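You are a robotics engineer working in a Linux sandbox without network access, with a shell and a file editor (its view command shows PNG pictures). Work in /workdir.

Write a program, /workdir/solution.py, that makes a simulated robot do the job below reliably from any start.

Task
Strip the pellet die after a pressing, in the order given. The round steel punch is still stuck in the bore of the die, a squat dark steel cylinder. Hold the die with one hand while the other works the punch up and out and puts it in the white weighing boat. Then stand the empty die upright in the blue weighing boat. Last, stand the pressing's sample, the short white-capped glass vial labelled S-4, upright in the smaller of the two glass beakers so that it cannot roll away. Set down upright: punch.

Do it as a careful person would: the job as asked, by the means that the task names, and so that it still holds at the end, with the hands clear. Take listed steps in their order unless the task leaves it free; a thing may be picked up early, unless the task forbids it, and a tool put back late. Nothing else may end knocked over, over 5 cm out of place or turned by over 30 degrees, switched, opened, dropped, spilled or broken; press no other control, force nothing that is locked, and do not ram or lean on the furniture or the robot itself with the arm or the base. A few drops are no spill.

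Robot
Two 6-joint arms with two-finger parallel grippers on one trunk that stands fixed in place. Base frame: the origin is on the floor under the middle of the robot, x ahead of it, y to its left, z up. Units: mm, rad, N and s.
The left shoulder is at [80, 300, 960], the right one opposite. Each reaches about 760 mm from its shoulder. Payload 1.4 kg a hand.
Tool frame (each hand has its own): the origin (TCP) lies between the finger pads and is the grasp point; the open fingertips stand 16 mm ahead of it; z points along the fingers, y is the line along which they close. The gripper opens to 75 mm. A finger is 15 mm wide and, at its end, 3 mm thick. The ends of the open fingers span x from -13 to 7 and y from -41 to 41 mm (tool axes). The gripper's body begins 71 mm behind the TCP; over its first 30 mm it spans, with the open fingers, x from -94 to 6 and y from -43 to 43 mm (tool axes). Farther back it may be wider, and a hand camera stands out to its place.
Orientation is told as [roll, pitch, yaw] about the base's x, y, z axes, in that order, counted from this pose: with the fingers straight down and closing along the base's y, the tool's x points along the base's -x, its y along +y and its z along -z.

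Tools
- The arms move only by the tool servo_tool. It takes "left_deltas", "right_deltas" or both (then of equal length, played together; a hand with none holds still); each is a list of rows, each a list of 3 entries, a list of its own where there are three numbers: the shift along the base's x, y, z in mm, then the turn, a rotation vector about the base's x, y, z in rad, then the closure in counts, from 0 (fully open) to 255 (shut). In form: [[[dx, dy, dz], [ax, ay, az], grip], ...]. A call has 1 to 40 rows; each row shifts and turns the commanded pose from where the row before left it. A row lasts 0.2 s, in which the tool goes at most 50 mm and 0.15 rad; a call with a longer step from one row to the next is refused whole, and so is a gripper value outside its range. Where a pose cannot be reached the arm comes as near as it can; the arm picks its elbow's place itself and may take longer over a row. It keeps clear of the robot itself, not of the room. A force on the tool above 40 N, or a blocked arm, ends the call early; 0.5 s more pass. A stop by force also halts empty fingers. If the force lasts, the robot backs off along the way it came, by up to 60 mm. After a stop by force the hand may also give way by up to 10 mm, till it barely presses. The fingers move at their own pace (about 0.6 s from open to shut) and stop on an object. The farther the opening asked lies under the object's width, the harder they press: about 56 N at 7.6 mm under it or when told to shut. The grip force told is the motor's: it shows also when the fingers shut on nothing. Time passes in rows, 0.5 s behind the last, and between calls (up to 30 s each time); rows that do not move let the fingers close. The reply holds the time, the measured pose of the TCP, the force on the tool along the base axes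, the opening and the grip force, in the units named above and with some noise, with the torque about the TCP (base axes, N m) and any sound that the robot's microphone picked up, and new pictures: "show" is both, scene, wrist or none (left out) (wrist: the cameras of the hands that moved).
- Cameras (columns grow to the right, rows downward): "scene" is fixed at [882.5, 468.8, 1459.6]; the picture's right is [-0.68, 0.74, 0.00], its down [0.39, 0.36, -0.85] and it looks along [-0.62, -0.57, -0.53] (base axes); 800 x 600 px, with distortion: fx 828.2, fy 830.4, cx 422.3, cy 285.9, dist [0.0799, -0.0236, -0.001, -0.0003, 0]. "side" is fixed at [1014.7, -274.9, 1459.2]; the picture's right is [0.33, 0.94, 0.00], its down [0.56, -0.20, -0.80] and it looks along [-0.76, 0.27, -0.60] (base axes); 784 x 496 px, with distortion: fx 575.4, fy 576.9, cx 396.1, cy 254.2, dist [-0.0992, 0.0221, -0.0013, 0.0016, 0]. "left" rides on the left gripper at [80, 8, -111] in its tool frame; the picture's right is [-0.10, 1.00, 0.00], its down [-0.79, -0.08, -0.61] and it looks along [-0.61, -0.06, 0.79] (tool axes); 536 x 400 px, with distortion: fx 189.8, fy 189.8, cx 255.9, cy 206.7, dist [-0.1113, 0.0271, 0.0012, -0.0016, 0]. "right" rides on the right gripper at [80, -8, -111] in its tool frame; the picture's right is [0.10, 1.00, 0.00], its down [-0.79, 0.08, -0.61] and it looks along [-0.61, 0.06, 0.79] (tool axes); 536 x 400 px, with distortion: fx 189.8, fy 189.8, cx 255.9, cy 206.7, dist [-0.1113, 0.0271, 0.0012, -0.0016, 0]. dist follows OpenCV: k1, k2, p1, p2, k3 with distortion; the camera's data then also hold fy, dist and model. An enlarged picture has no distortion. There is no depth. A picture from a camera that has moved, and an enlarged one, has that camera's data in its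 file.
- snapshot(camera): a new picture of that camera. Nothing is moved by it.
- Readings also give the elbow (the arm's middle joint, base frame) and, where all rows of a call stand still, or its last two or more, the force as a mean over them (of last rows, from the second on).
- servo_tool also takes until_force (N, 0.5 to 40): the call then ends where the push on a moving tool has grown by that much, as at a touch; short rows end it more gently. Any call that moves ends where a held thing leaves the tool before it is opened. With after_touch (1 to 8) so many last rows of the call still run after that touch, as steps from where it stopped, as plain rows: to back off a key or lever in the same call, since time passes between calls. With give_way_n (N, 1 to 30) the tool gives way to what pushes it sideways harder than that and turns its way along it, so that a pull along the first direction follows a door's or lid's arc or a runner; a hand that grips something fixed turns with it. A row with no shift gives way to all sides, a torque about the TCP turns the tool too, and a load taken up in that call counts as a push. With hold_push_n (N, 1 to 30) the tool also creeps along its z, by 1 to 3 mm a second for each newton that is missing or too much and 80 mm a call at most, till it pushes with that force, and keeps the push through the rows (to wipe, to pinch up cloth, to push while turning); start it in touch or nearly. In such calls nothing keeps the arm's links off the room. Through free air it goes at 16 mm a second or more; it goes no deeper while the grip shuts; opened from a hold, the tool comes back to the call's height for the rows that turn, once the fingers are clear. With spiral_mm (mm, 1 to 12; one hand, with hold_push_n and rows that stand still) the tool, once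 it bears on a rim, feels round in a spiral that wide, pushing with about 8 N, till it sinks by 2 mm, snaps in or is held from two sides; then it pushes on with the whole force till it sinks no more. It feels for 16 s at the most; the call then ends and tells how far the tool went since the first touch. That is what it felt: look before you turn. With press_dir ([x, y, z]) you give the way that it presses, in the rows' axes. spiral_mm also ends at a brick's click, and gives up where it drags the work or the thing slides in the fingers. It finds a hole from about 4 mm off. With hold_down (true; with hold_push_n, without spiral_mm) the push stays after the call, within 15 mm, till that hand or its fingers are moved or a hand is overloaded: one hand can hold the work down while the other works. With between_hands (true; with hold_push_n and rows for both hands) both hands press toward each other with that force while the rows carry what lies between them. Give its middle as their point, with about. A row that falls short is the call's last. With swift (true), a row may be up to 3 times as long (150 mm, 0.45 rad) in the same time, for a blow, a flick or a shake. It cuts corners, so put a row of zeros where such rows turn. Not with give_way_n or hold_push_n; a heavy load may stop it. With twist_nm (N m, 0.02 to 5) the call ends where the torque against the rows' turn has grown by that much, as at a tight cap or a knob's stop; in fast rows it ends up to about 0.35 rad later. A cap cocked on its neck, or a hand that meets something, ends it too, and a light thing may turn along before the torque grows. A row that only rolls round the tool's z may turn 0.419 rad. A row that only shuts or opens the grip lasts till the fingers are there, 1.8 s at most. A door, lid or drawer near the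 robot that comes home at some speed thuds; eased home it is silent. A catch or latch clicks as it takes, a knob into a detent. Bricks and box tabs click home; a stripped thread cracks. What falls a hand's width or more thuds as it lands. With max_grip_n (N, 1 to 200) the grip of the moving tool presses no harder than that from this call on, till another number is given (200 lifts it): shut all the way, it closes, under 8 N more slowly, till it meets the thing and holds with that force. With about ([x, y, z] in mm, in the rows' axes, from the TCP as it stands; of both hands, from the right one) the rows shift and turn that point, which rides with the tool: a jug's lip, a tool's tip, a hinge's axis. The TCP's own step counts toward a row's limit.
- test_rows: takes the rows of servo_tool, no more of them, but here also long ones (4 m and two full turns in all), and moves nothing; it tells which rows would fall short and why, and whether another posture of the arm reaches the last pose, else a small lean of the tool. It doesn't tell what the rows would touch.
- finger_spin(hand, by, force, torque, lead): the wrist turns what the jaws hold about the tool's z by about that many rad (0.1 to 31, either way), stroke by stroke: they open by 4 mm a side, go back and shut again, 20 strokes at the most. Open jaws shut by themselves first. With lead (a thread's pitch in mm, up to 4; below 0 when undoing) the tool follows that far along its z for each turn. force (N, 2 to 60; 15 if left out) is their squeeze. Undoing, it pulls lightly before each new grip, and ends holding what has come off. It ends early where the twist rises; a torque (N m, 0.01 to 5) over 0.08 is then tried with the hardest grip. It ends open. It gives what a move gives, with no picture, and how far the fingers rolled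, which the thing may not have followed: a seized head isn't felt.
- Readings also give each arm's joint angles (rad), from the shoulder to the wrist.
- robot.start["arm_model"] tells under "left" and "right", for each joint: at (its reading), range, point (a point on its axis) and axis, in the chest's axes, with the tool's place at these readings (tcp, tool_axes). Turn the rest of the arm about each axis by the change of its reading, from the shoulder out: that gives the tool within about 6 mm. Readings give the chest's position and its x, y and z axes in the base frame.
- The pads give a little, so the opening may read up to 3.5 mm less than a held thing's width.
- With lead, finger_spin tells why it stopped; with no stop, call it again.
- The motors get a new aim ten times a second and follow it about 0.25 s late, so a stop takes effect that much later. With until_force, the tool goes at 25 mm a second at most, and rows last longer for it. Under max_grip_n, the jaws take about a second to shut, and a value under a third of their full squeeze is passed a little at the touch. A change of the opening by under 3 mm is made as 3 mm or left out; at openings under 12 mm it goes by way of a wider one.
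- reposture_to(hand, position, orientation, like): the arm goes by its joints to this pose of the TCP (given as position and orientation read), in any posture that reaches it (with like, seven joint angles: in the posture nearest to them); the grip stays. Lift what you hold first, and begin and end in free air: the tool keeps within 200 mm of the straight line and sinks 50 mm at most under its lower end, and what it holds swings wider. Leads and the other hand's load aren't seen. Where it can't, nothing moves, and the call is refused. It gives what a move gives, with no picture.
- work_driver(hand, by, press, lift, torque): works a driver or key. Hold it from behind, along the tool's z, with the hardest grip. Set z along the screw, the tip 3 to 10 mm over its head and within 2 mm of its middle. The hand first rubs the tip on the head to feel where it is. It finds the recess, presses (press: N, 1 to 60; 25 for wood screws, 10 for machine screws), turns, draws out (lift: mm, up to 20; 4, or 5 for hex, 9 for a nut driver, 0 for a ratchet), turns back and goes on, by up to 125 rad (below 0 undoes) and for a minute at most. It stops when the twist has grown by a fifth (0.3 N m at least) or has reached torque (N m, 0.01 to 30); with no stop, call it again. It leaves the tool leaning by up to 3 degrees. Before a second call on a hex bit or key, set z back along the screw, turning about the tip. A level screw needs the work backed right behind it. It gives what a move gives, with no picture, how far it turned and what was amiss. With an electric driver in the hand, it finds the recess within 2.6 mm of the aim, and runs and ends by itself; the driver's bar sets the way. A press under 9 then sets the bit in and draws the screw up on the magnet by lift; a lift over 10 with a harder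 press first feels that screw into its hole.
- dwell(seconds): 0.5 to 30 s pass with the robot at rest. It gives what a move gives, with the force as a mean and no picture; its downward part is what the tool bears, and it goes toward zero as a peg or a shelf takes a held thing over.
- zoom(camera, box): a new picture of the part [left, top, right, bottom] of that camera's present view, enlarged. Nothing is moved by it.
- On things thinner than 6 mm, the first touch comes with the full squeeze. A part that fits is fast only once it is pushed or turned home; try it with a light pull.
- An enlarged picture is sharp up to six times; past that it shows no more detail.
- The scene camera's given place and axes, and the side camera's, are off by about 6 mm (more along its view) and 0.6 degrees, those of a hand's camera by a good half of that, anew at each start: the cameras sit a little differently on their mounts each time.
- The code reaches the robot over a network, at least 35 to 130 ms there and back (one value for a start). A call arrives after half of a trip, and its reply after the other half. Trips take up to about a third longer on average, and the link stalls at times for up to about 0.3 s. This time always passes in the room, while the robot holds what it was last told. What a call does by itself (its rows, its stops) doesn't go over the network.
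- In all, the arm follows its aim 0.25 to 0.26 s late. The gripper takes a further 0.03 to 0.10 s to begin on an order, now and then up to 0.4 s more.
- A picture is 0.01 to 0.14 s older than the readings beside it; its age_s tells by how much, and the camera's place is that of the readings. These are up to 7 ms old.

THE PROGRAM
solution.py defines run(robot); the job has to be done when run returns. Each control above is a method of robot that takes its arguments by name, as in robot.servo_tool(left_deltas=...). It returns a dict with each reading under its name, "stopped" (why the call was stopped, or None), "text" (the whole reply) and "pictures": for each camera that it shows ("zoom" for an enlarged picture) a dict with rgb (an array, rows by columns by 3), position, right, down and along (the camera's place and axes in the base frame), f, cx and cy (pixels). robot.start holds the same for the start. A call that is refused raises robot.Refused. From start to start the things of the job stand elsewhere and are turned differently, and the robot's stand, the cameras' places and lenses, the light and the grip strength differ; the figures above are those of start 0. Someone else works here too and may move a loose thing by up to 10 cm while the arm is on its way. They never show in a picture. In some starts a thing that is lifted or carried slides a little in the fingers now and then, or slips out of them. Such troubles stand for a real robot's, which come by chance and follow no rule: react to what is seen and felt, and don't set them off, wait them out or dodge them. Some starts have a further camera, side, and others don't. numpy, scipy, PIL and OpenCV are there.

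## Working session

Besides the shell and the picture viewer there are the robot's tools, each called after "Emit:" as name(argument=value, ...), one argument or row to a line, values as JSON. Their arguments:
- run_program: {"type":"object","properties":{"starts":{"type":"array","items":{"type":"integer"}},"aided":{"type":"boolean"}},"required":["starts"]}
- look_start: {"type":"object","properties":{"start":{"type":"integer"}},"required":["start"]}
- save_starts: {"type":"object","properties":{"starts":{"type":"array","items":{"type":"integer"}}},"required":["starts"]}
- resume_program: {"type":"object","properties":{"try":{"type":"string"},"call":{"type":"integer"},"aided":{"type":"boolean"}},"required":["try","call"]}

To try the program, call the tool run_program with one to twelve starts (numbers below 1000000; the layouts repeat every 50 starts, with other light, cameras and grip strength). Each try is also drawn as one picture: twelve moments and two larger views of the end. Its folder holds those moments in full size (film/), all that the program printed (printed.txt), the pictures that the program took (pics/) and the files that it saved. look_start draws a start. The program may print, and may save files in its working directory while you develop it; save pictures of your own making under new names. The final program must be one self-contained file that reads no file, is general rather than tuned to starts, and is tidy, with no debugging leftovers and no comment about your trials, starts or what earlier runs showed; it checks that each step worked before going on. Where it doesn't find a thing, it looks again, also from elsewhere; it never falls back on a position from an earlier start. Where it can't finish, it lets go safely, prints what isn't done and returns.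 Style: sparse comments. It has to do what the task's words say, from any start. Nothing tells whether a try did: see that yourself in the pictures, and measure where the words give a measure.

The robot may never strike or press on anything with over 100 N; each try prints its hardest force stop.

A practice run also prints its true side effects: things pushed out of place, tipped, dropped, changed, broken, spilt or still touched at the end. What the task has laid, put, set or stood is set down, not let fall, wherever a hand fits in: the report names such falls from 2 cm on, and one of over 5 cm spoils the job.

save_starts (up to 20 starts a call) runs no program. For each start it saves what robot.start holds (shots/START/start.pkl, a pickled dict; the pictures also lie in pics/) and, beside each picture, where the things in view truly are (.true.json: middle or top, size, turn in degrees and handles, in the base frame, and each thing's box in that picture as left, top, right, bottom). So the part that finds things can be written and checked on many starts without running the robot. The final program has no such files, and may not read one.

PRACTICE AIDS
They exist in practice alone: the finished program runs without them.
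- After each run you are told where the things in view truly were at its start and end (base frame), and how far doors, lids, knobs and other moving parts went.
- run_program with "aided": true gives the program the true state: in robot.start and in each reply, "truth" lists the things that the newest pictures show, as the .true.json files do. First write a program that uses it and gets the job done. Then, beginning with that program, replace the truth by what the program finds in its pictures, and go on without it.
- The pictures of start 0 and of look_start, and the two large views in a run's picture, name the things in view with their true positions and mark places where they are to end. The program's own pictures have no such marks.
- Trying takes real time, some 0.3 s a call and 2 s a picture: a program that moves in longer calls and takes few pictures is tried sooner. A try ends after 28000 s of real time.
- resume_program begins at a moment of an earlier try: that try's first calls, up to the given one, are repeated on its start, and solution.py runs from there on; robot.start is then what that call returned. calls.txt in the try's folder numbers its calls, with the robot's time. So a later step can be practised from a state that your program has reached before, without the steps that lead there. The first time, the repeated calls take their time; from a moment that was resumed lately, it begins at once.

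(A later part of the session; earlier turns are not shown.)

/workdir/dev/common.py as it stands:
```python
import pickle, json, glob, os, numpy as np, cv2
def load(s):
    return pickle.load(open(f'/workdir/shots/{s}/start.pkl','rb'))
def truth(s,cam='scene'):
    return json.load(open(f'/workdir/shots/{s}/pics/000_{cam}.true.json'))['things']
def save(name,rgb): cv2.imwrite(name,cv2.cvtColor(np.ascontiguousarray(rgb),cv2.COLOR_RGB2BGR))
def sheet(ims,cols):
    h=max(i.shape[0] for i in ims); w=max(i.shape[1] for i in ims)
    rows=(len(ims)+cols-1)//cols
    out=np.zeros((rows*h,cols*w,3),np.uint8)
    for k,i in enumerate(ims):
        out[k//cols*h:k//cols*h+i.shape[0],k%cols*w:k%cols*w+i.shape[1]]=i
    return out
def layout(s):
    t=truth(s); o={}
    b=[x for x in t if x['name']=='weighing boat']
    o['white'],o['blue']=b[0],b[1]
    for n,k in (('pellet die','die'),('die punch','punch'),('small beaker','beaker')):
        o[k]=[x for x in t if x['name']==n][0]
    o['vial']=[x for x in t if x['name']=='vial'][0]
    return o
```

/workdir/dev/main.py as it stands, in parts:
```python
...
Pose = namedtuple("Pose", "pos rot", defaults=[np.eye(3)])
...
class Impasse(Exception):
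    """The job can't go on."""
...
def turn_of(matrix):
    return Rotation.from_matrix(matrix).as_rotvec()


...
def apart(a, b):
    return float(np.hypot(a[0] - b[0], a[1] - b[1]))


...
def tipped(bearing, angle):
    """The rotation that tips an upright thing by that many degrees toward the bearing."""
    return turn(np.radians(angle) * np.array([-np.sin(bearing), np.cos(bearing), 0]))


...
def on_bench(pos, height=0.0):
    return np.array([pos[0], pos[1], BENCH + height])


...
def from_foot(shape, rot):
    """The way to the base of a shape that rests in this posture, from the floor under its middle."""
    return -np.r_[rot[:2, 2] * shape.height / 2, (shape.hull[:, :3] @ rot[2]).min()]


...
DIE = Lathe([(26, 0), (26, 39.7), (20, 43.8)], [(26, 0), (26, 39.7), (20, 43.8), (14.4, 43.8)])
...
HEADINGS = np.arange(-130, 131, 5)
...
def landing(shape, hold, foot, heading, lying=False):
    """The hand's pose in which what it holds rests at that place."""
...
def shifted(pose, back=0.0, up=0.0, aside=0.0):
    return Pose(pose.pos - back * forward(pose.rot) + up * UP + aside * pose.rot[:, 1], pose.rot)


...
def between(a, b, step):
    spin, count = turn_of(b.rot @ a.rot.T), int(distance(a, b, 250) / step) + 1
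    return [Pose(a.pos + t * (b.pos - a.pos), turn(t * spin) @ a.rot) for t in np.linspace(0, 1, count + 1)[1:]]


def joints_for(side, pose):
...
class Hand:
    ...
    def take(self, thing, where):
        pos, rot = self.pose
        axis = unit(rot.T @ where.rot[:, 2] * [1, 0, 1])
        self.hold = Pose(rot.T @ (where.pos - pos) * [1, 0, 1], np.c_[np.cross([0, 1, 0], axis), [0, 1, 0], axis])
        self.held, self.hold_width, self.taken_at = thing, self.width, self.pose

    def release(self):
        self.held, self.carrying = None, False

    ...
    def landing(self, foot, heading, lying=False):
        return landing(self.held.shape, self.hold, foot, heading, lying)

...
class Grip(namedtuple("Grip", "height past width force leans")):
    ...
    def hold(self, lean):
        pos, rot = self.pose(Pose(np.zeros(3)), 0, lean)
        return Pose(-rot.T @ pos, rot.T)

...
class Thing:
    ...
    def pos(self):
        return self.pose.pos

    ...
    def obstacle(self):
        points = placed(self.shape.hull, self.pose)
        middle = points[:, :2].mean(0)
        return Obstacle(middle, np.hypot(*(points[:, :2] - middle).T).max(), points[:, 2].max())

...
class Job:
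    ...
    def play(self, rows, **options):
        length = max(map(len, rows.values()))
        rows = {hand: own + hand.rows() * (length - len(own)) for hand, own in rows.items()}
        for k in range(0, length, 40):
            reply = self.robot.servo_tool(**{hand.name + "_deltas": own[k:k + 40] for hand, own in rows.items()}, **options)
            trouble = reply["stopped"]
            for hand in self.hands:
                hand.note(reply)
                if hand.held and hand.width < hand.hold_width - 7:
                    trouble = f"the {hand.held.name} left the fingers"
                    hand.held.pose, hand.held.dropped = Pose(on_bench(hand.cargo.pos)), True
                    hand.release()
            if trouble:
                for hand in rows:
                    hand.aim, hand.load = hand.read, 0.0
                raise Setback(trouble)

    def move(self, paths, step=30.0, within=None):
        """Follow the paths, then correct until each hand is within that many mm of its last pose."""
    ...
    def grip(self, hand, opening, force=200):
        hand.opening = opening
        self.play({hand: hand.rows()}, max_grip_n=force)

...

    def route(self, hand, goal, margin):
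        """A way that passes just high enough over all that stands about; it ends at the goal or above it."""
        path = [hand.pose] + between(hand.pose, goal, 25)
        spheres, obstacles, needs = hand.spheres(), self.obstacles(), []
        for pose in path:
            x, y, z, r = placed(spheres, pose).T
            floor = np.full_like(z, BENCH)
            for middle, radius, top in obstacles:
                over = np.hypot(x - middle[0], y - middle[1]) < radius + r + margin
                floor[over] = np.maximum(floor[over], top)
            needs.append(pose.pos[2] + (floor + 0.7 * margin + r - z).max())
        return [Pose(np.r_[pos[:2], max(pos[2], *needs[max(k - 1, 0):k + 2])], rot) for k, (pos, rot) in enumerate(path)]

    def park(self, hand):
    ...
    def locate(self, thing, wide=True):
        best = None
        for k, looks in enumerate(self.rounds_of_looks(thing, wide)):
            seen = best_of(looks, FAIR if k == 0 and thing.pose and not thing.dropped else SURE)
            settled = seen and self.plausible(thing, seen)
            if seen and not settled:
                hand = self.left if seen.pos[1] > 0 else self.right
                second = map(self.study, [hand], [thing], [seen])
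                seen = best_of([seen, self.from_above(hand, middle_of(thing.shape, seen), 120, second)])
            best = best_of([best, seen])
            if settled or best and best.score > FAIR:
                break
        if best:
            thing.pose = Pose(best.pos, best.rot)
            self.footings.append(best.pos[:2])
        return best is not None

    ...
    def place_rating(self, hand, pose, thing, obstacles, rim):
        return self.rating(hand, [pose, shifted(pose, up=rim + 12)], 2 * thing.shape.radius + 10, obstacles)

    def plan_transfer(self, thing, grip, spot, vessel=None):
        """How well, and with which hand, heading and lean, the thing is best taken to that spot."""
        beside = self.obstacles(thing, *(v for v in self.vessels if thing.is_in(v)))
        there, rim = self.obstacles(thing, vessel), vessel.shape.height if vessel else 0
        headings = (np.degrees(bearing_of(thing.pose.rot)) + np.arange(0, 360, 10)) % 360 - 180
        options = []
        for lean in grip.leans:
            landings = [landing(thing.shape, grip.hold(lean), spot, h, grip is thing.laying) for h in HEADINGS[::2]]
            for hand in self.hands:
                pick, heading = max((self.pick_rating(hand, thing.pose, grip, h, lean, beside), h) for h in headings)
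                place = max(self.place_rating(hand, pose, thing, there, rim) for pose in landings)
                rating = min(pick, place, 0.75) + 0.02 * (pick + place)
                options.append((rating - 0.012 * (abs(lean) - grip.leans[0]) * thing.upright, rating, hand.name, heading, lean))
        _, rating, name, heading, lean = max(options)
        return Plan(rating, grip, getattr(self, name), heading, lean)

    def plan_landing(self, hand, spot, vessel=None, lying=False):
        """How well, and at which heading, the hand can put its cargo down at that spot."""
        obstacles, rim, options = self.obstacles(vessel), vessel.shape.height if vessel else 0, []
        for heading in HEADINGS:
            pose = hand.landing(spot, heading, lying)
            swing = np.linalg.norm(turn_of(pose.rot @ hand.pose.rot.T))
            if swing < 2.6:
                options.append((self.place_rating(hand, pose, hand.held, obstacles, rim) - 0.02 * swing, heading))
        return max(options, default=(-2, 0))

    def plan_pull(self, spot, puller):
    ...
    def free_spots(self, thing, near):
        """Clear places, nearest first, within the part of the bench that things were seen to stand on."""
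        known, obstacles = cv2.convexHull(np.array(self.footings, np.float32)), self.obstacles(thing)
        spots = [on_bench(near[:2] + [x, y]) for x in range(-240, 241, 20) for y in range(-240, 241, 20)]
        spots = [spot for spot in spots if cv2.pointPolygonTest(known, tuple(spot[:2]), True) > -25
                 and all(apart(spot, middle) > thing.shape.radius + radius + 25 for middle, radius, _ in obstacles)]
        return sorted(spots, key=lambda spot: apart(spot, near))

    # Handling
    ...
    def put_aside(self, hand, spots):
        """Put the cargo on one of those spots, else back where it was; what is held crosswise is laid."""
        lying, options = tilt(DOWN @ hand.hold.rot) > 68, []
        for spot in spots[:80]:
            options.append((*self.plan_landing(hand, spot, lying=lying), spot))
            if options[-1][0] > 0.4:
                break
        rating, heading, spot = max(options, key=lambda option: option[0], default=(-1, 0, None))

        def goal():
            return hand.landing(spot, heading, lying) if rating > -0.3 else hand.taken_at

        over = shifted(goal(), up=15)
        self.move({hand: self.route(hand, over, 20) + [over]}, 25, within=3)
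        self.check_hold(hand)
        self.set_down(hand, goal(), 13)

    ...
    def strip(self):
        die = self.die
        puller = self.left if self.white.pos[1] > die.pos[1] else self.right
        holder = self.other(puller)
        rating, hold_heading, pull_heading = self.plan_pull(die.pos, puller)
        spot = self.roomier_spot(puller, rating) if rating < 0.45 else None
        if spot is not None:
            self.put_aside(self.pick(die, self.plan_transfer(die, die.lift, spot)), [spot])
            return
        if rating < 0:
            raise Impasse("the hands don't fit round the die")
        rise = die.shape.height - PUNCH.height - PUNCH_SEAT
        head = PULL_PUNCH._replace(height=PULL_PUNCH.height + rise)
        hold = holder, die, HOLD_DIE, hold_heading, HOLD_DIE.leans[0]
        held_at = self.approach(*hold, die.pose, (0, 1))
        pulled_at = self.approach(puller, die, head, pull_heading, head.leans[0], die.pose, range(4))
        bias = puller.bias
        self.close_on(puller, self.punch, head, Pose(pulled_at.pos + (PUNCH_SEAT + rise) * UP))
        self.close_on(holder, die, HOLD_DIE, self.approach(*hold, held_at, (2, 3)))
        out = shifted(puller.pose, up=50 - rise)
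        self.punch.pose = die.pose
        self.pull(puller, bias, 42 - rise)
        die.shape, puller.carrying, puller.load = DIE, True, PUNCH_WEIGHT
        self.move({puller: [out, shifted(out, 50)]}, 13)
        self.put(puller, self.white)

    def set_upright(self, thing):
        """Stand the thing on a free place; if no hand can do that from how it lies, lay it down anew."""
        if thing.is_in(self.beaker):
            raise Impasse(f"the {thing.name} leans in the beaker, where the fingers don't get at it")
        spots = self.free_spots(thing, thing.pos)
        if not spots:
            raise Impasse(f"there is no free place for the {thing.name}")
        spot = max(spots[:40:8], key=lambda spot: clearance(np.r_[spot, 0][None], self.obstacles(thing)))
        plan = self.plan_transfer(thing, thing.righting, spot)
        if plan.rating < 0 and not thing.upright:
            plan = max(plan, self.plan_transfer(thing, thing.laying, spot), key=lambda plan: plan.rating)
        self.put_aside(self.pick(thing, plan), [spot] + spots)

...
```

Emit:
run_program(
  starts=[1,3,17,107],
  aided=true,
)

```text
start 1: the program ran to its end; ended at 152 s after 150 calls; force stops 0; side effects: none; picture: runs/017_start1/film.png
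truly, at the start (base frame, mm): pellet die middle [500.0, 0.0, 880.0], turned -90.0 degrees; die punch middle [500.0, 0.0, 893.0], turned -90.0 degrees; weighing boat middle [579.0, 235.0, 870.0], turned 61.0 degrees; weighing boat middle [596.0, -118.0, 870.0], turned 10.0 degrees; vial middle [460.0, -200.0, 890.0], turned -90.0 degrees; small beaker middle [573.0, -339.0, 898.0], turned 14.0 degrees; vial cap middle [460.0, -200.0, 917.0], turned -90.0 degrees; stirring rod middle [680.0, -350.0, 863.0], turned -88.0 degrees; teaspoon middle [690.0, 230.0, 867.0], turned -86.0 degrees; tall vial middle [700.0, 450.0, 908.0], turned -90.0 degrees; vial cap middle [700.0, 450.0, 953.0], turned -90.0 degrees; pellet press power button middle [780.0, -405.0, 955.0], slid to -0.0 (shut 0.0, open 2.0); balance tare button middle [802.0, 200.0, 917.0], slid to -0.0 (shut 0.0, open 2.0); pellet press release button middle [807.0, -405.0, 976.0], slid to -0.0 (shut 0.0, open 2.0); top bench unit drawer middle [650.0, -600.0, 688.0], slid to 0.0 (shut 0.0, open 475.0); tall vial middle [700.0, 627.0, 911.0], turned -80.0 degrees
truly, at the end (base frame, mm): pellet die middle [595.0, -119.0, 887.0], turned -100.0 degrees; die punch middle [575.0, 235.0, 889.0], turned -14.0 degrees; weighing boat middle [579.0, 235.0, 870.0], turned 61.0 degrees; weighing boat middle [594.0, -119.0, 870.0], turned 10.0 degrees; vial middle [574.0, -336.0, 893.0], turned -105.0 degrees; small beaker middle [572.0, -338.0, 898.0], turned 14.0 degrees; vial cap middle [574.0, -336.0, 920.0], turned -105.0 degrees; vial cap middle [700.0, 450.0, 953.0], turned -90.0 degrees; stirring rod middle [680.0, -350.0, 863.0], turned -88.0 degrees; tall vial middle [700.0, 450.0, 908.0], turned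 -90.0 degrees; teaspoon middle [690.0, 230.0, 867.0], turned -86.0 degrees
truly, parts that move: pellet press power button slides from 0 (shut) to 2 (open) mm: -0 at the start, -0 to -0 on the way, -0 at the end; balance tare button slides from 0 (shut) to 2 (open) mm: -0 at the start, -0 to -0 on the way, -0 at the end; pellet press release button slides from 0 (shut) to 2 (open) mm: -0 at the start, -0 to -0 on the way, -0 at the end; top bench unit drawer slides from 0 (shut) to 475 (open) mm: 0 at the start, 0 to 0 on the way, 0 at the end; balance right door slides from 0 (shut) to 150 (open) mm: 0 at the start, 0 to 0 on the way, 0 at the end; pellet press guard door turns from 0 (shut) to 115 (open) degrees: 0 at the start, 0 to 0 on the way, 0 at the end; pellet press start button slides from 0 (shut) to 2 (open) mm: -0 at the start, -0 to -0 on the way, -0 at the end; mixer cup slides from 0 (shut) to 3 (open) mm: -0 at the start, -0 to -0 on the way, -0 at the end
Done: the punch, the die and the vial stand in their places.

start 3: the program ran to its end; ended at 488 s after 459 calls; force stops 0; side effects: punch tipped; punch on the floor; picture: runs/017_start3/film.png
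truly, at the start (base frame, mm): pellet die middle [400.0, -50.0, 880.0], turned -90.0 degrees; die punch middle [400.0, -50.0, 893.0], turned -90.0 degrees; weighing boat middle [473.0, 207.0, 870.0], turned -176.0 degrees; weighing boat middle [481.0, -59.0, 870.0], turned 168.0 degrees; vial middle [360.0, -250.0, 890.0], turned -90.0 degrees; small beaker middle [473.0, -164.0, 898.0], turned 105.0 degrees; vial cap middle [360.0, -250.0, 917.0], turned -90.0 degrees; stirring rod middle [580.0, -400.0, 863.0], turned -88.0 degrees; tall vial middle [600.0, 400.0, 908.0], turned -90.0 degrees; vial cap middle [600.0, 400.0, 953.0], turned -90.0 degrees; teaspoon middle [590.0, 180.0, 867.0], turned -86.0 degrees; pellet press power button middle [680.0, -455.0, 955.0], slid to -0.0 (shut 0.0, open 2.0); balance tare button middle [702.0, 150.0, 917.0], slid to -0.0 (shut 0.0, open 2.0); tall vial middle [600.0, 577.0, 911.0], turned -80.0 degrees; vial cap middle [600.0, 577.0, 956.0], turned -80.0 degrees; vial middle [600.0, 608.0, 893.0], turned -88.0 degrees
truly, at the end (base frame, mm): pellet die middle [401.0, -49.0, 880.0], turned -90.0 degrees; die punch middle [443.0, 230.0, 16.0], turned 77.0 degrees; weighing boat middle [473.0, 207.0, 870.0], turned -176.0 degrees; weighing boat middle [547.0, -76.0, 870.0], turned 168.0 degrees; vial middle [360.0, -250.0, 890.0], turned -90.0 degrees; small beaker middle [473.0, -164.0, 898.0], turned 105.0 degrees; vial cap middle [360.0, -250.0, 917.0], turned -90.0 degrees; vial cap middle [600.0, 400.0, 953.0], turned -90.0 degrees; tall vial middle [600.0, 400.0, 908.0], turned -90.0 degrees; stirring rod middle [580.0, -400.0, 863.0], turned -88.0 degrees; teaspoon middle [590.0, 180.0, 867.0], turned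 -86.0 degrees; vial cap middle [600.0, 577.0, 956.0], turned -80.0 degrees; tall vial middle [600.0, 577.0, 911.0], turned -80.0 degrees; vial cap middle [600.0, 608.0, 920.0], turned -88.0 degrees; vial middle [600.0, 608.0, 893.0], turned -88.0 degrees; vial cap middle [600.0, 639.0, 920.0], turned -96.0 degrees
truly, parts that move: pellet press power button slides from 0 (shut) to 2 (open) mm: -0 at the start, -0 to -0 on the way, -0 at the end; balance tare button slides from 0 (shut) to 2 (open) mm: -0 at the start, -0 to -0 on the way, -0 at the end; balance right door slides from 0 (shut) to 150 (open) mm: 0 at the start, 0 to 0 on the way, 0 at the end; pellet press guard door turns from 0 (shut) to 115 (open) degrees: 0 at the start, 0 to 0 on the way, 0 at the end; pellet press release button slides from 0 (shut) to 2 (open) mm: -0 at the start, -0 to -0 on the way, -0 at the end; pellet press start button slides from 0 (shut) to 2 (open) mm: -0 at the start, -0 to -0 on the way, -0 at the end
Setback: the punch left the fingers.
Setback: the punch left the fingers.
Setback: the punch left the fingers.
Stopped because the punch isn't to be seen. Not done: punch into the white boat, die into the blue boat, vial into the small beaker.

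start 17: the program ran to its end; ended at 202 s after 198 calls; force stops 0; side effects: none; picture: runs/017_start17/film.png
truly, at the start (base frame, mm): pellet die middle [450.0, 0.0, 880.0], turned -90.0 degrees; die punch middle [450.0, 0.0, 893.0], turned -90.0 degrees; weighing boat middle [501.0, 237.0, 870.0], turned 34.0 degrees; weighing boat middle [586.0, 84.0, 870.0], turned -55.0 degrees; vial middle [410.0, -200.0, 890.0], turned -90.0 degrees; small beaker middle [454.0, -128.0, 898.0], turned 162.0 degrees; vial cap middle [410.0, -200.0, 917.0], turned -90.0 degrees; stirring rod middle [630.0, -350.0, 863.0], turned -88.0 degrees; teaspoon middle [640.0, 230.0, 867.0], turned -86.0 degrees; tall vial middle [650.0, 450.0, 908.0], turned -90.0 degrees; vial cap middle [650.0, 450.0, 953.0], turned -90.0 degrees; pellet press power button middle [730.0, -405.0, 955.0], slid to -0.0 (shut 0.0, open 2.0); balance tare button middle [752.0, 200.0, 917.0], slid to -0.0 (shut 0.0, open 2.0); pellet press release button middle [757.0, -405.0, 976.0], slid to -0.0 (shut 0.0, open 2.0); tall vial middle [650.0, 627.0, 911.0], turned -80.0 degrees; vortex mixer middle [717.0, -570.0, 897.0], turned -90.0 degrees
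truly, at the end (base frame, mm): pellet die middle [585.0, 83.0, 887.0], turned -75.0 degrees; die punch middle [495.0, 238.0, 889.0], turned 0.0 degrees; weighing boat middle [501.0, 237.0, 870.0], turned 34.0 degrees; weighing boat middle [585.0, 83.0, 870.0], turned -56.0 degrees; vial middle [452.0, -128.0, 893.0], turned -90.0 degrees; small beaker middle [454.0, -128.0, 898.0], turned 162.0 degrees; vial cap middle [452.0, -128.0, 920.0], turned -90.0 degrees; vial cap middle [650.0, 450.0, 953.0], turned -90.0 degrees; stirring rod middle [630.0, -350.0, 863.0], turned -88.0 degrees; tall vial middle [650.0, 450.0, 908.0], turned -90.0 degrees; teaspoon middle [640.0, 230.0, 867.0], turned -86.0 degrees; vial cap middle [650.0, 627.0, 956.0], turned -80.0 degrees
truly, parts that move: pellet press power button slides from 0 (shut) to 2 (open) mm: -0 at the start, -0 to -0 on the way, -0 at the end; balance tare button slides from 0 (shut) to 2 (open) mm: -0 at the start, -0 to -0 on the way, -0 at the end; pellet press release button slides from 0 (shut) to 2 (open) mm: -0 at the start, -0 to -0 on the way, -0 at the end; balance right door slides from 0 (shut) to 150 (open) mm: 0 at the start, 0 to 0 on the way, 0 at the end; pellet press guard door turns from 0 (shut) to 115 (open) degrees: 0 at the start, 0 to 0 on the way, 0 at the end
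Setback: the die left the fingers.
Setback: stopped in row 1 (right hand): the held thing left the tool; the commanded pose is now the measured one.
Done: the punch, the die and the vial stand in their places.

start 107: the program ran to its end; ended at 195 s after 204 calls; force stops 0; side effects: none; picture: runs/017_start107/film.png
truly, at the start (base frame, mm): pellet die middle [500.0, 50.0, 880.0], turned -90.0 degrees; die punch middle [500.0, 50.0, 893.0], turned -90.0 degrees; weighing boat middle [548.0, 224.0, 870.0], turned -41.0 degrees; weighing boat middle [637.0, 90.0, 870.0], turned -33.0 degrees; vial middle [460.0, -150.0, 890.0], turned -90.0 degrees; small beaker middle [562.0, -231.0, 898.0], turned 27.0 degrees; vial cap middle [460.0, -150.0, 917.0], turned -90.0 degrees; stirring rod middle [680.0, -300.0, 863.0], turned -88.0 degrees; teaspoon middle [690.0, 280.0, 867.0], turned -86.0 degrees; tall vial middle [700.0, 500.0, 908.0], turned -90.0 degrees; vial cap middle [700.0, 500.0, 953.0], turned -90.0 degrees; pellet press power button middle [780.0, -355.0, 955.0], slid to -0.0 (shut 0.0, open 2.0); top bench unit drawer middle [650.0, -550.0, 688.0], slid to 0.0 (shut 0.0, open 475.0); balance tare button middle [802.0, 250.0, 917.0], slid to -0.0 (shut 0.0, open 2.0); pellet press release button middle [807.0, -355.0, 976.0], slid to -0.0 (shut 0.0, open 2.0); vortex mixer middle [767.0, -520.0, 897.0], turned -90.0 degrees
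truly, at the end (base frame, mm): pellet die middle [638.0, 90.0, 887.0], turned -82.0 degrees; die punch middle [545.0, 224.0, 889.0], turned -21.0 degrees; weighing boat middle [549.0, 224.0, 870.0], turned -41.0 degrees; weighing boat middle [638.0, 90.0, 870.0], turned -33.0 degrees; vial middle [564.0, -233.0, 893.0], turned -100.0 degrees; small beaker middle [562.0, -231.0, 898.0], turned 27.0 degrees; vial cap middle [564.0, -233.0, 920.0], turned -100.0 degrees; stirring rod middle [680.0, -300.0, 863.0], turned -88.0 degrees; teaspoon middle [690.0, 280.0, 867.0], turned -86.0 degrees; vial cap middle [700.0, 500.0, 953.0], turned -90.0 degrees; tall vial middle [700.0, 500.0, 908.0], turned -90.0 degrees
truly, parts that move: pellet press power button slides from 0 (shut) to 2 (open) mm: -0 at the start, -0 to -0 on the way, -0 at the end; top bench unit drawer slides from 0 (shut) to 475 (open) mm: 0 at the start, 0 to 0 on the way, 0 at the end; balance tare button slides from 0 (shut) to 2 (open) mm: -0 at the start, -0 to -0 on the way, -0 at the end; pellet press release button slides from 0 (shut) to 2 (open) mm: -0 at the start, -0 to -0 on the way, -0 at the end; balance right door slides from 0 (shut) to 150 (open) mm: 0 at the start, 0 to 0 on the way, 0 at the end; pellet press guard door turns from 0 (shut) to 115 (open) degrees: 0 at the start, 0 to 0 on the way, 0 at the end; pellet press start button slides from 0 (shut) to 2 (open) mm: -0 at the start, -0 to -0 on the way, -0 at the end; pellet press ram slides from 0 (shut) to 10 (open) mm: -0 at the start, -0 to -0 on the way, -0 at the end
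Done: the punch, the die and the vial stand in their places.
```

```bash
cd /workdir; cp dev/main.py dev/main_v4.py; ./lg 017_start3 | awk '/study/{n++; if(n>14) next} 1' | head -70 | cut -c1-210;  ./lg 017_start17 | grep -E 'STOPPED|!|check_hold|study' | cut -c1-160; grep -h 'grip right 2' runs/017*/log.txt
```

```text
== 017_start3
 0.0 #0 cwd /workdir/runs/017_start3
 4.7 #15 take_stock blue boat [479.3 -62.8 860. ] | white boat [472.4 205.1 860. ] | small beaker [ 471.7 -167. 859. ] | die [399.5 -52.5 860. ] | vial [ 358.2 -254.7 859. ]
 4.7 #15 > approach right die 40 59 [0, 1]
 15.1 #19 > approach left die -110 63 [0, 1, 2, 3]
 30.1 #32 MOVE off left [ 1.3 -0.4 5. ] calls 6 q [-31.9 34.3 84. 38.2 -58.1 68.6]
 30.1 #32 arrived [ 1.3 -0.4 5. ] shift [10.9 5.1 -0. ] err [ 0.6 0.6 0.3 1.6 -2.9 -1.6]
 31.6 #33 > approach right die 40 59 [2, 3]
 35.0 #37 arrived [0.2 0.1 0.3] shift [ 4. -2.2 0. ] err [-0.1 0.4 0.6 0.8 -0.7 -0.5]
 48.8 #48 > put left white boat
 51.4 #49 STOPPED stopped in row 8 (left hand): the held thing left the tool; the commanded pose is now the measured one
 51.4 #49 MOVE off left [ 6. -97.4 32.6] calls 1 q [-22.2 5.8 116.7 2.6 -45.1 34.1]
 51.4 #49 ! put the punch left the fingers
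 51.4 #49 ! strip the punch left the fingers
 51.4 #49 ! advance the punch left the fingers
 61.3 #54 MOVE off right [-4.4 14.9 7. ] calls 1 q [ -3.9 -24.2 108.8 54.2 3.6 -2.5]
 61.3 #65 study[22] scene punch [439.4 29.2 875.1] axis [1.0, 0.01, 0.04] 0.70 | true [464. 31. 876.] tilt 86
 61.3 #65 take_stock blue boat [546.6 -78.5 860. ] | white boat [473.3 205.4 860. ] | small beaker [ 472. -166.6 859. ] | die [400.6 -51.5 860. ] | vial [ 358.6 -254.2 859. ] | punch [439.4 29.1 875.1] TILT 87
 61.3 #65 > set_upright punch
 61.3 #65 plan_transfer punch g44 [499.4 89.1 860. ] = (-2.05 g44 right 60.82 65) 
 61.3 #65 plan_transfer punch g18 [499.4 89.1 860. ] = (0.79 g18 left 0.82 110) 
 61.3 #65 > approach left punch 0 110 [0, 1, 2, 3]
 79.9 #79 arrived [ 0.9 -0.5 -0.1] shift [10.6 6.9 0. ] err [ 0.7 0.6 0.4 2. -2.9 -1.3]
 83.5 #83 check_hold left hold [14.5 0. 4.4] swing -110.1 side 0.1 w 28.1
 83.5 #83 > put_aside left
 86.5 #86 check_hold left hold [14.3 0. 4.7] swing -110.2 side 0.1 w 28.1
 96.5 #98 take_stock blue boat [546.9 -78.2 860. ] | white boat [473.4 205.5 860. ] | small beaker [ 472. -166.5 859. ] | die [400.7 -51.5 860. ] | vial [ 358.6 -254.2 859. ] | punch [473.2 99.8 874.1] TILT 85
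 96.5 #98 > set_upright punch
 96.5 #98 plan_transfer punch g44 [433.2 39.8 860. ] = (-2.04 g44 right 55.10 40) 
 96.5 #98 plan_transfer punch g18 [433.2 39.8 860. ] = (0.79 g18 left -24.90 110) 
 96.5 #98 > approach left punch -24 110 [0, 1, 2, 3]
112.3 #112 arrived [ 0.3 -0.5 1. ] shift [8.4 5.9 0. ] err [ 0.7 0.5 0.3 2. -3. -1.3]
116.0 #116 check_hold left hold [14.4 -0. 5.3] swing -110.2 side 0.0 w 28.1
116.0 #116 > put_aside left
118.8 #119 check_hold left hold [14.3 -0.1 5.3] swing -110.2 side 0.2 w 28.1
131.3 #134 take_stock blue boat [546.9 -78.2 860. ] | white boat [473.4 205.5 860. ] | small beaker [ 471.2 -166.7 859. ] | die [400.7 -51.5 860. ] | vial [ 358.6 -254.2 859. ] | punch [412.7 56.1 873.9] TILT 8
131.3 #134 > set_upright punch
131.3 #134 plan_transfer punch g44 [412.7 56.1 860. ] = (-1.55 g44 right -5.11 65) 
131.3 #134 plan_transfer punch g18 [412.7 56.1 860. ] = (0.79 g18 left -35.11 100) 
131.3 #134 > approach left punch -35 100 [0, 1, 2, 3]
143.2 #142 arrived [ 0.2 -0.1 -0.2] shift [10. 5.8 -0. ] err [ 0.7 0.6 0.3 1.9 -2.9 -1.3]
146.6 #146 check_hold left hold [15.8 0.1 8.1] swing -100.3 side 0.0 w 28.1
146.6 #146 > put_aside left
148.3 #148 check_hold left hold [15.7 0.1 8.2] swing -100.3 side 0.1 w 28.1
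158.8 #161 take_stock blue boat [546.9 -78.2 860. ] | white boat [473.4 205.5 860. ] | small beaker [ 472. -166.5 859. ] | die [400.7 -51.5 860. ] | vial [ 358.6 -254.2 859. ] | punch [388.4 71.7 873.9] TILT 85
158.8 #161 > set_upright punch
158.8 #161 plan_transfer punch g44 [388.4 71.7 860. ] = (-0.87 g44 right 165.45 -60) 
158.8 #161 plan_transfer punch g18 [388.4 71.7 860. ] = (0.79 g18 left -34.55 100) 
158.8 #161 > approach left punch -34 100 [0, 1, 2, 3]
169.2 #168 arrived [-0.2 0.6 -0.4] shift [ 9.5 5.3 -0. ] err [ 0.7 0.6 0.3 1.9 -2.9 -1.3]
175.6 #176 check_hold left hold [15.1 0.2 8.4] swing -99.9 side -0.2 w 28.1
175.6 #176 > put_aside left
177.2 #178 check_hold left hold [15. 0.2 8.5] swing -100.0 side -0.2 w 28.1
187.5 #191 take_stock blue boat [546.9 -78.1 860. ] | white boat [473.4 205.5 860. ] | small beaker [ 472. -166.5 859. ] | die [400.7 -51.5 860. ] | vial [ 358.6 -254.2 859. ] | punch [365.7 88.3 873.9] TILT 85
187.5 #191 > set_upright punch
187.5 #191 plan_transfer punch g44 [365.7 88.3 860. ] = (-0.49 g44 right -14.79 65) 
187.5 #191 plan_transfer punch g18 [365.7 88.3 860. ] = (0.79 g18 left -34.79 100) 
187.5 #191 > approach left punch -34 100 [0, 1, 2, 3]
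198.6 #199 arrived [ 0. -0.2 -0.7] shift [ 9.8 5.3 -0. ] err [ 0.7 0.6 0.3 1.9 -2.9 -1.3]
201.5 #201 STOPPED stopped in row 3 (left hand): the held thing left the tool; the commanded pose is now the measured one
201.5 #201 MOVE off left [ 0.9 -0.4 7.4] calls 1 q [-36.6 21.8 93.2 48.2 2.7 0.1]
201.5 #201 ! pick the punch left the fingers
201.5 #201 ! set_upright the punch left the fingers
201.5 #201 ! advance the punch left the fingers
206.1 #211 study[77] scene punch [360.9 92.6 875. ] axis [0.82, -0.57, 0.07] 0.78 | true [381. 80. 876.] tilt 87
206.1 #211 take_stock blue boat [546.9 -78.1 860. ] | white boat [473.4 205.5 860. ] | small beaker [ 472. -166.5 859. ] | die [400.7 -51.5 860. ] | vial [ 358.6 -254.2 859. ] | punch [360.1 92.2 873.9] TILT 85
206.1 #211 > set_upright punch
206.1 #211 plan_transfer punch g44 [360.1 92.2 860. ] = (-0.58 g44 right -14.99 65) 
206.1 #211 plan_transfer punch g18 [360.1 92.2 860. ] = (0.79 g18 left -34.99 100) 
206.1 #211 > approach left punch -34 100 [0, 1, 2, 3]
 26.7 #34 ! pick the die left the fingers
 26.7 #34 ! strip the die left the fingers
 26.7 #34 ! advance the die left the fingers
 27.1 #35 STOPPED stopped in row 1 (right hand): the held thing left the tool; the commanded pose is now the measured one
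 27.1 #35 ! park stopped in row 1 (right hand): the held thing left the tool; the commanded pose is now the measured one
 54.3 #61 check_hold left hold [21.3 0.2 38.1] swing -29.8 side -0.2 w 51.6
 56.0 #63 check_hold left hold [21.3 0.3 38.1] swing -29.9 side -0.3 w 51.6
112.6 #111 check_hold left hold [43.2 -0.1 30.9] swing -62.9 side 0.0 w 32.9
115.7 #114 check_hold left hold [43. -0.2 31. ] swing -62.8 side 0.0 w 32.9
149.4 #144 check_hold left hold [25.3 -0. 34.3] swing -40.0 side 0.1 w 51.6
151.6 #147 check_hold left hold [25.3 -0.1 34.3] swing -40.0 side 0.1 w 51.6
155.1 #150 check_hold left hold [25.6 -0. 34. ] swing -40.1 side 0.0 w 51.6
180.7 #175 check_hold right hold [20.3 -0.2 68.1] swing -19.7 side -0.0 w 23.5
182.1 #178 check_hold right hold [20.3 -0.2 68.1] swing -19.7 side -0.1 w 23.5
187.9 #183 check_hold right hold [20.3 -0.1 68. ] swing -19.7 side -0.1 w 23.5
145.8 #142 grip right 26.90 = None width 26.6 force 0.1
188.8 #196 grip right 27.10 = None width 26.6 force 0.0
195.6 #190 grip right 27.00 = None width 27.6 force 0.1
```

```bash
cd /workdir/runs; for d in 016_start1 016_start3 016_start107 017_start1 017_start17 017_start107; do echo $d; awk '/> put (left|right)/{f=1} /> let_go|! put/{f=0} f' $d/log.txt | grep -E '> put|look\[|DEPTH|set_down| at ' | cut -c1-150; done
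```

```text
016_start1
 47.4 #44 > put left white boat
 51.0 #46   look[13] left BOAT 0.78 [569.4 230.2 864.4] d [-5.2  4.3  4.4] tilt 2.1 | true [579. 235. 870.] tilt 0
 54.2 #49   look[15] left BOAT 0.79 [580.  230.5 858.9] d [ 5.4  4.7 -1.1] tilt 0.8 | true [579. 235. 870.] tilt 0
 54.2 #50 > set_down left [564.9 227.5 913.7] 13
 58.2 #53    at left [563.2 228.6 912. ] tilt 62.4 load -0.6
 88.2 #80 > put right blue boat
 90.1 #82   look[27] right BOAT 0.75 [ 589.9 -119.3  860.5] d [-1.6  0.3  0.5] tilt 0.7 | true [ 596. -118.  870.] tilt 0
 93.0 #85   look[29] right BOAT 0.79 [ 590.9 -120.   859.6] d [-0.5 -0.4 -0.4] tilt 0.2 | true [ 596. -118.  870.] tilt 0
 93.0 #86 > set_down right [ 590.7 -119.8  911.3] 13
 96.3 #88    at right [ 590.2 -120.2  909.8] tilt 34.8 load -0.6
115.2 #107 > put right small beaker
117.1 #109   look[41] right BEAKER 0.58 [ 565.1 -340.1  857.7] d [-4.1 -0.1 -1.3] tilt 1.0 | true [ 573. -339.  898.] tilt 0
122.6 #114   look[43] right BEAKER 0.70 [ 569.8 -340.1  860.4] d [ 0.7 -0.1  1.4] tilt 0.7 | true [ 573. -339.  898.] tilt 0
122.6 #115 > set_down right [ 568.6 -339.5  933.2] 3.50
129.0 #121    at right [ 565.3 -341.1  928.9] tilt 31.2 load -0.6
016_start3
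 49.2 #50 > put left white boat
 53.4 #52   look[13] left BOAT 0.76 [474.8 203.5 862.2] d [ 2.3 -1.7  2.2] tilt 1.8 | true [473. 207. 870.] tilt 0
 56.7 #55   look[15] left BOAT 0.69 [472.2 207.5 858.9] d [-0.2  2.3 -1.1] tilt 0.3 | true [473. 207. 870.] tilt 0
 56.7 #56 > set_down left [464.2 207.2 922.3] 13
 60.0 #58    at left [463.8 206.2 921.5] tilt 63.0 load -0.6
257.6 #238 > put right blue boat
259.5 #240   look[93] right BOAT 0.57 [479.5 -63.5 861.9] d [-1.7 -2.5  1.9] tilt 0.6 | true [481. -59. 870.] tilt 0
259.5 #240   DEPTH BOAT 0.57 -> 0.58 [ 7.3  1.1 -4.4]
263.0 #243   look[95] right BOAT 0.77 [475.8 -60.9 862.4] d [-5.3  0.   2.4] tilt 0.5 | true [481. -59. 870.] tilt 0
263.0 #244 > set_down right [481.  -60.8 916.1] 13
269.9 #251    at right [478.6 -62.5 916.2] tilt 30.2 load -0.6
290.5 #274 > put right small beaker
292.2 #276   look[107] right BEAKER 0.50 [ 471.6 -167.4  857.2] d [-0.1 -0.5 -1.8] tilt 0.3 | true [ 473. -164.  898.] tilt 0
297.9 #281   look[109] right BEAKER 0.65 [ 471.7 -167.6  861.2] d [-0.  -0.8  2.2] tilt 1.2 | true [ 473. -164.  898.] tilt 0
297.9 #282 > set_down right [ 468.4 -167.5  933.1] 3.50
300.9 #284    at right [ 467.6 -167.9  932.7] tilt 20.0 load -0.6
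016_start107
199.2 #201 > put left white boat
202.6 #203   look[83] left BOAT 0.65 [561.2 234.3 858.5] d [-9.3  1.1 -1.5] tilt 0.7 | true [548. 224. 870.] tilt 0
205.6 #206   look[85] left BOAT 0.87 [570.4 233.6 859.5] d [-0.1  0.5 -0.5] tilt 0.2 | true [548. 224. 870.] tilt 0
205.6 #207 > set_down left [564.6 234.1 919.3] 13
208.7 #209    at left [565.3 234.8 919.5] tilt 39.7 load -0.6
235.6 #238 > put left blue boat
017_start1
 54.7 #53 > put left white boat
 58.3 #55   look[13] left BOAT 0.75 [569.7 230.4 864.8] d [-5.   4.6  4.8] tilt 2.1 | true [579. 235. 870.] tilt 0
 61.5 #58   look[15] left BOAT 0.80 [580.  230.  858.8] d [ 5.4  4.2 -1.2] tilt 0.8 | true [579. 235. 870.] tilt 0
 61.5 #59 > set_down left [565.2 227.7 917.6] 13
 66.2 #63    at left [562.6 228.3 916. ] tilt 61.9 load -0.6
102.7 #97 > put right blue boat
104.5 #99   look[27] right BOAT 0.75 [ 589.9 -119.4  860.3] d [-1.6  0.2  0.3] tilt 0.6 | true [ 596. -118.  870.] tilt 0
107.6 #102   look[29] right BOAT 0.81 [ 591.2 -120.1  859.9] d [-0.3 -0.5 -0.1] tilt 0.3 | true [ 596. -118.  870.] tilt 0
107.6 #103 > set_down right [ 587.8 -120.8  909.1] 13
110.7 #105    at right [ 585.9 -121.7  907.8] tilt 34.2 load -0.6
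129.5 #125 > put right small beaker
131.4 #127   look[41] right BEAKER 0.59 [ 565.2 -340.4  857.9] d [-3.9 -0.4 -1.1] tilt 0.9 | true [ 573. -339.  898.] tilt 0
137.8 #133   look[43] right BEAKER 0.73 [ 570.  -338.5  860.3] d [0.8 1.5 1.3] tilt 0.6 | true [ 573. -339.  898.] tilt 0
137.8 #134 > set_down right [ 568.7 -339.3  936.7] 3.50
144.5 #141    at right [ 565.  -338.8  933.4] tilt 31.2 load -0.6
017_start17
108.4 #108 > put left white boat
112.6 #110   look[39] left BOAT 0.78 [503.7 229.3 859.3] d [-0.2 -1.2 -0.7] tilt 0.2 | true [501. 237. 870.] tilt 0
115.7 #113   look[41] left BOAT 0.79 [505.7 235.2 859.8] d [ 1.8  4.6 -0.2] tilt 0.1 | true [501. 237. 870.] tilt 0
115.7 #114 > set_down left [496.2 232.  915.4] 13
119.1 #116    at left [494.2 231.8 913.9] tilt 62.5 load -0.6
149.4 #144 > put left blue boat
151.6 #146   look[53] left BOAT 0.77 [591.6  74.3 861.6] d [ 1.3 -4.   1.6] tilt 1.0 | true [586.  84. 870.] tilt 0
155.1 #149   look[55] left BOAT 0.83 [593.5  78.6 859.3] d [ 3.2  0.4 -0.7] tilt 0.4 | true [586.  84. 870.] tilt 0
155.1 #150 > set_down left [588.2  79.2 909.5] 13
159.3 #153    at left [585.8  79.6 908.3] tilt 39.6 load -0.6
180.7 #175 > put right small beaker
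182.1 #177   look[67] right BEAKER 0.50 [ 460.9 -137.7  857.2] d [ 2.7 -1.3 -1.8] tilt 0.3 | true [ 454. -128.  898.] tilt 0
187.9 #182   look[69] right BEAKER 0.69 [ 458.1 -135.8  860.3] d [-0.   0.6  1.3] tilt 0.6 | true [ 454. -128.  898.] tilt 0
187.9 #183 > set_down right [ 454.9 -137.3  935.8] 3.50
194.2 #189    at right [ 454.  -137.3  933.4] tilt 19.5 load -0.6
017_start107
 94.4 #106 > put left white boat
 97.8 #108   look[46] left BOAT 0.81 [560.4 232.4 861.3] d [-9.  -5.6  1.3] tilt 0.2 | true [548. 224. 870.] tilt 0
100.8 #111   look[48] left BOAT 0.76 [573.4 241.6 858.8] d [ 5.   3.6 -1.2] tilt 0.3 | true [548. 224. 870.] tilt 0
100.8 #112 > set_down left [558.9 239.7 922.1] 13
104.0 #114    at left [557.6 240.1 920.8] tilt 64.0 load -0.6
137.0 #144 > put left blue boat
138.8 #146   look[60] left BOAT 0.80 [655.  102.  863.1] d [-3.1  3.6  3.1] tilt 0.8 | true [637.  90. 870.] tilt 0
142.3 #149   look[62] left BOAT 0.84 [661.2  99.1 858.9] d [ 3.2  0.8 -1.1] tilt 0.1 | true [637.  90. 870.] tilt 0
142.3 #150 > set_down left [654.7  99.6 909.3] 13
145.6 #152    at left [654.3  99.9 907.9] tilt 43.2 load -0.6
169.0 #176 > put right small beaker
170.9 #178   look[74] right BEAKER 0.58 [ 560.3 -225.4  857.4] d [-21.2  -1.6  -1.6] tilt 0.6 | true [ 562. -231.  898.] tilt 0
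179.5 #187   look[76] right BEAKER 0.74 [ 565.3 -223.6  859.1] d [2.1 0.2 0.1] tilt 0.3 | true [ 562. -231.  898.] tilt 0
179.5 #188 > set_down right [ 562.7 -223.5  936.7] 3.50
187.5 #195    at right [ 559.4 -222.9  934.3] tilt 31.3 load -0.6
```

```bash
cd /workdir/dev; python - <<'E'
s=open('main.py').read()
def rep(a,b,n=1):
    global s
    assert s.count(a)==n,(a,s.count(a)); s=s.replace(a,b)
rep('''    def route(self, hand, goal, margin):
        """A way that passes just high enough over all that stands about; it ends at the goal or above it."""
        path = [hand.pose] + between(hand.pose, goal, 25)
''','''    def route(self, hand, goal, margin, start=None):
        """A way just high enough over all that stands about, to the goal or above it. Cargo is carried low."""
        start = start or hand.pose
        path = [start] + between(start, goal, 25)
        if hand.carrying:
            path = [Pose(np.r_[pos[:2], goal.pos[2] - apart(pos, goal.pos) / 2], rot) for pos, rot in path]
''')
rep('''        return [Pose(np.r_[pos[:2], max(pos[2], *needs[max(k - 1, 0):k + 2])], rot) for k, (pos, rot) in enumerate(path)]
''','''        return [Pose(np.r_[pos[:2], max(pos[2], *needs[max(k - 1, 0):k + 2])], rot) for k, (pos, rot) in enumerate(path)]
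''')
rep('''        self.move({puller: [out, shifted(out, 50)]}, 13)
''','''        self.move({puller: [out] + self.route(puller, shifted(out, 85, -46), 12, out)}, 20)
''')
rep('''        if best:
            thing.pose = Pose(best.pos, best.rot)
            self.footings.append(best.pos[:2])
''','''        if best:
            self.footings += [] if thing.pose else [best.pos[:2]]
            thing.pose = Pose(best.pos, best.rot)
''')
rep('''        """Clear places, nearest first, within the part of the bench that things were seen to stand on."""
        known, obstacles = cv2.convexHull(np.array(self.footings, np.float32)), self.obstacles(thing)
        spots = [on_bench(near[:2] + [x, y]) for x in range(-240, 241, 20) for y in range(-240, 241, 20)]
        spots = [spot for spot in spots if cv2.pointPolygonTest(known, tuple(spot[:2]), True) > -25
                 and all(apart(spot, middle) > thing.shape.radius + radius + 25 for middle, radius, _ in obstacles)]
        return sorted(spots, key=lambda spot: apart(spot, near))
''','''        """Clear places in the part of the bench that things first stood on, the near and the well inside first."""
        known, obstacles = cv2.convexHull(np.array(self.footings, np.float32)), self.obstacles(thing)

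        def inside(spot):
            return min(cv2.pointPolygonTest(known, tuple(spot[:2]), True), 20)

        spots = [on_bench(near[:2] + [x, y]) for x in range(-240, 241, 20) for y in range(-240, 241, 20)]
        spots = [spot for spot in spots if inside(spot) > -25
                 and all(apart(spot, middle) > thing.shape.radius + radius + 25 for middle, radius, _ in obstacles)]
        return sorted(spots, key=lambda spot: apart(spot, near) - 2 * inside(spot))
''')
rep('''    def plan_transfer(self, thing, grip, spot, vessel=None):''','''    def plan_transfer(self, thing, grip, spot, vessel=None, hands=None):''')
rep('''            for hand in self.hands:
                pick, heading''','''            for hand in hands or self.hands:
                pick, heading''')
rep('''        """How well, and at which heading, the hand can put its cargo down at that spot."""
        obstacles, rim, options = self.obstacles(vessel), vessel.shape.height if vessel else 0, []
        for heading in HEADINGS:
            pose = hand.landing(spot, heading, lying)
            swing = np.linalg.norm(turn_of(pose.rot @ hand.pose.rot.T))
            if swing < 2.6:
                options.append((self.place_rating(hand, pose, hand.held, obstacles, rim) - 0.02 * swing, heading))
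        return max(options, default=(-2, 0))
''','''        """How well, and at which heading, the hand can put its cargo there; what is laid has to be easy to stand up."""
        thing, obstacles, options = hand.held, self.obstacles(vessel), []
        for heading in HEADINGS[::3] if lying else HEADINGS:
            pose = hand.landing(spot, heading, lying)
            swing = np.linalg.norm(turn_of(pose.rot @ hand.pose.rot.T))
            rating = self.place_rating(hand, pose, thing, obstacles, vessel.shape.height if vessel else 0)
            if lying and rating > 0:
                thing.pose = Pose(pose.pos + pose.rot @ hand.hold.pos, pose.rot @ hand.hold.rot)
                rating = min(rating, max(self.plan_transfer(thing, thing.righting, spot, hands=[hand]).rating, -0.1))
            if swing < 2.6:
                options.append((rating - 0.02 * swing, heading))
        return max(options, default=(-2, 0))
''')
rep("for spot in spots[:80]:","for spot in spots[:80:6 if lying else 1]:")
rep("spots = self.free_spots(thing, thing.pos)\n        if not spots:","spots = self.free_spots(thing, thing.obstacle.middle)\n        if not spots:")
open('main.py','w').write(s)
E
cat > t13.py <<'E'
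from main import *
from common import load,layout
import time,sys
class R: pass
for s in map(int,sys.argv[1].split(',')):
  r=R(); r.start=load(s); lay=layout(s); d=np.array(lay['die']['centre'][:2])
  print({k:np.round(lay[k]['centre'][:2]).tolist() for k in ('die','white','blue','vial','beaker')})
  for name in sys.argv[2].split(','):
   for xy in ((-40,80),(60,80),(-50,250),(30,-100)):
    xy=d+xy; out=[]
    for ang,bear in [(88,b) for b in range(0,360,60)]+[(180,0)]:
        j=Job(r); t=time.time()
        for h in j.hands: h.read=h.aim=joints_for(h.side,h.home)
        for k in ('die','white','blue','vial','beaker'): getattr(j,k).pose=Pose(on_bench(lay[k]['centre'])); j.footings.append(getattr(j,k).pos[:2])
        th=getattr(j,name); j.die.shape=DIE
        rot=tipped(np.radians(bear),ang); th.pose=Pose(on_bench(xy)+from_foot(th.shape,rot),rot)
        log=[]
        def pick(thing,p):
            log.append('%s%s%d:%.2f'%('L' if p.grip is th.laying else 'R',p.hand.name[0],p.lean,p.rating))
            if p.rating<-0.65: raise Impasse()
            h=p.hand; h.read=joints_for(h.side,p.grip.pose(thing.pose,p.heading,p.lean)); h.width=p.grip.width; h.take(thing,thing.pose); h.carrying=True
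            h.read=joints_for(h.side,shifted(h.pose,up=14)); return h
        def set_down(h,pose,gap):
            h.held.pose=Pose(pose.pos+pose.rot@h.hold.pos,pose.rot@h.hold.rot); h.release(); h.read=joints_for(h.side,h.home)
        j.pick=pick; j.move=lambda *a,**k:None; j.check_hold=lambda h:None; j.set_down=set_down
        try:
          for k in range(4):
            j.set_upright(th)
            if th.upright: break
        except Impasse: log.append('X')
        out.append('>'.join(log)+'(%d)'%(time.time()-t))
    print(name,xy,' '.join(out),flush=True)
E
(timeout 550 python t13.py 3 punch > o0.txt &  timeout 550 python t13.py 1 punch >o1.txt; wait); cat o0.txt o1.txt
```

```text
{'die': [400.0, -50.0], 'white': [473.0, 207.0], 'blue': [481.0, -59.0], 'vial': [360.0, -250.0], 'beaker': [473.0, -164.0]}
punch [360.  30.] Ll110:0.79>Rr-40:0.65(18) Rl65:0.53(0) Rl-40:0.79(0) Rl-40:0.76(0) Rr-35:0.21(0) Rr-45:0.10(1) Ll130:0.79>Ll-90:0.79>Rl65:0.49(24)
punch [460.  30.] Ll120:0.79>Rl65:0.37(22) Rl65:0.22(0) Rl-40:0.79(0) Rl-40:0.42(0) Rr-40:0.06(0) Ll110:0.79>Rl65:0.45(15) Ll140:0.79>Rl65:0.16(16)
punch [350. 200.] Ll110:0.79>Rr-40:0.63(13) Rl65:0.54(0) Rl-40:0.75(0) Rl-40:0.70(0) Rl65:0.70(0) Rr60:0.36(0) Ll130:0.79>Rr-55:0.79(17)
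punch [ 430. -150.] Lr130:0.79>Rl-45:0.46(15) Lr140:-0.28>Rl-40:0.71(11) Rl-40:0.40(0) Rl-40:0.52(0) Rr-35:-0.03(1) Ll140:0.39>Rl65:0.20(13) Ll130:0.07>Rr-40:0.48(18)
{'die': [500.0, 0.0], 'white': [579.0, 235.0], 'blue': [596.0, -118.0], 'vial': [460.0, -200.0], 'beaker': [573.0, -339.0]}
punch [460.  80.] Ll120:0.79>Ll120:0.28>Ll120:0.16>Ll130:-0.04(47) Rl65:0.21(0) Rl-40:0.74(0) Rl-40:0.35(0) Rl65:0.38(0) Ll110:0.79>Ll-110:0.46>Ll130:-0.99>X(13) Ll130:0.79>Ll110:0.49>Ll120:0.27>Ll130:-0.02(51)
punch [560.  80.] Ll120:0.79>Ll120:0.78>Ll130:0.68>Ll130:-0.01(60) Lr140:0.52>Lr140:0.01>Lr110:0.78>Rr-55:0.21(56) Rl-40:0.28(0) Rl-40:0.34(0) Rl65:-0.67>X(1) Ll130:0.79>Ll130:0.68>Ll130:0.68>Lr140:0.17(58) Ll140:0.15>Ll120:0.10>Ll130:0.70>Ll120:0.14(56)
punch [450. 250.] Ll120:0.79>Ll120:0.79>Ll120:0.28>Ll130:0.54(55) Lr140:0.79>Lr140:0.43>Rl65:0.23(19) Rl50:0.62(0) Rl-40:0.74(0) Rl60:0.79(0) Ll110:0.79>Ll110:0.79>Ll110:0.79>Lr130:0.68(32) Ll130:0.79>Ll120:0.28>Ll130:0.68>Lr110:0.24(57)
```

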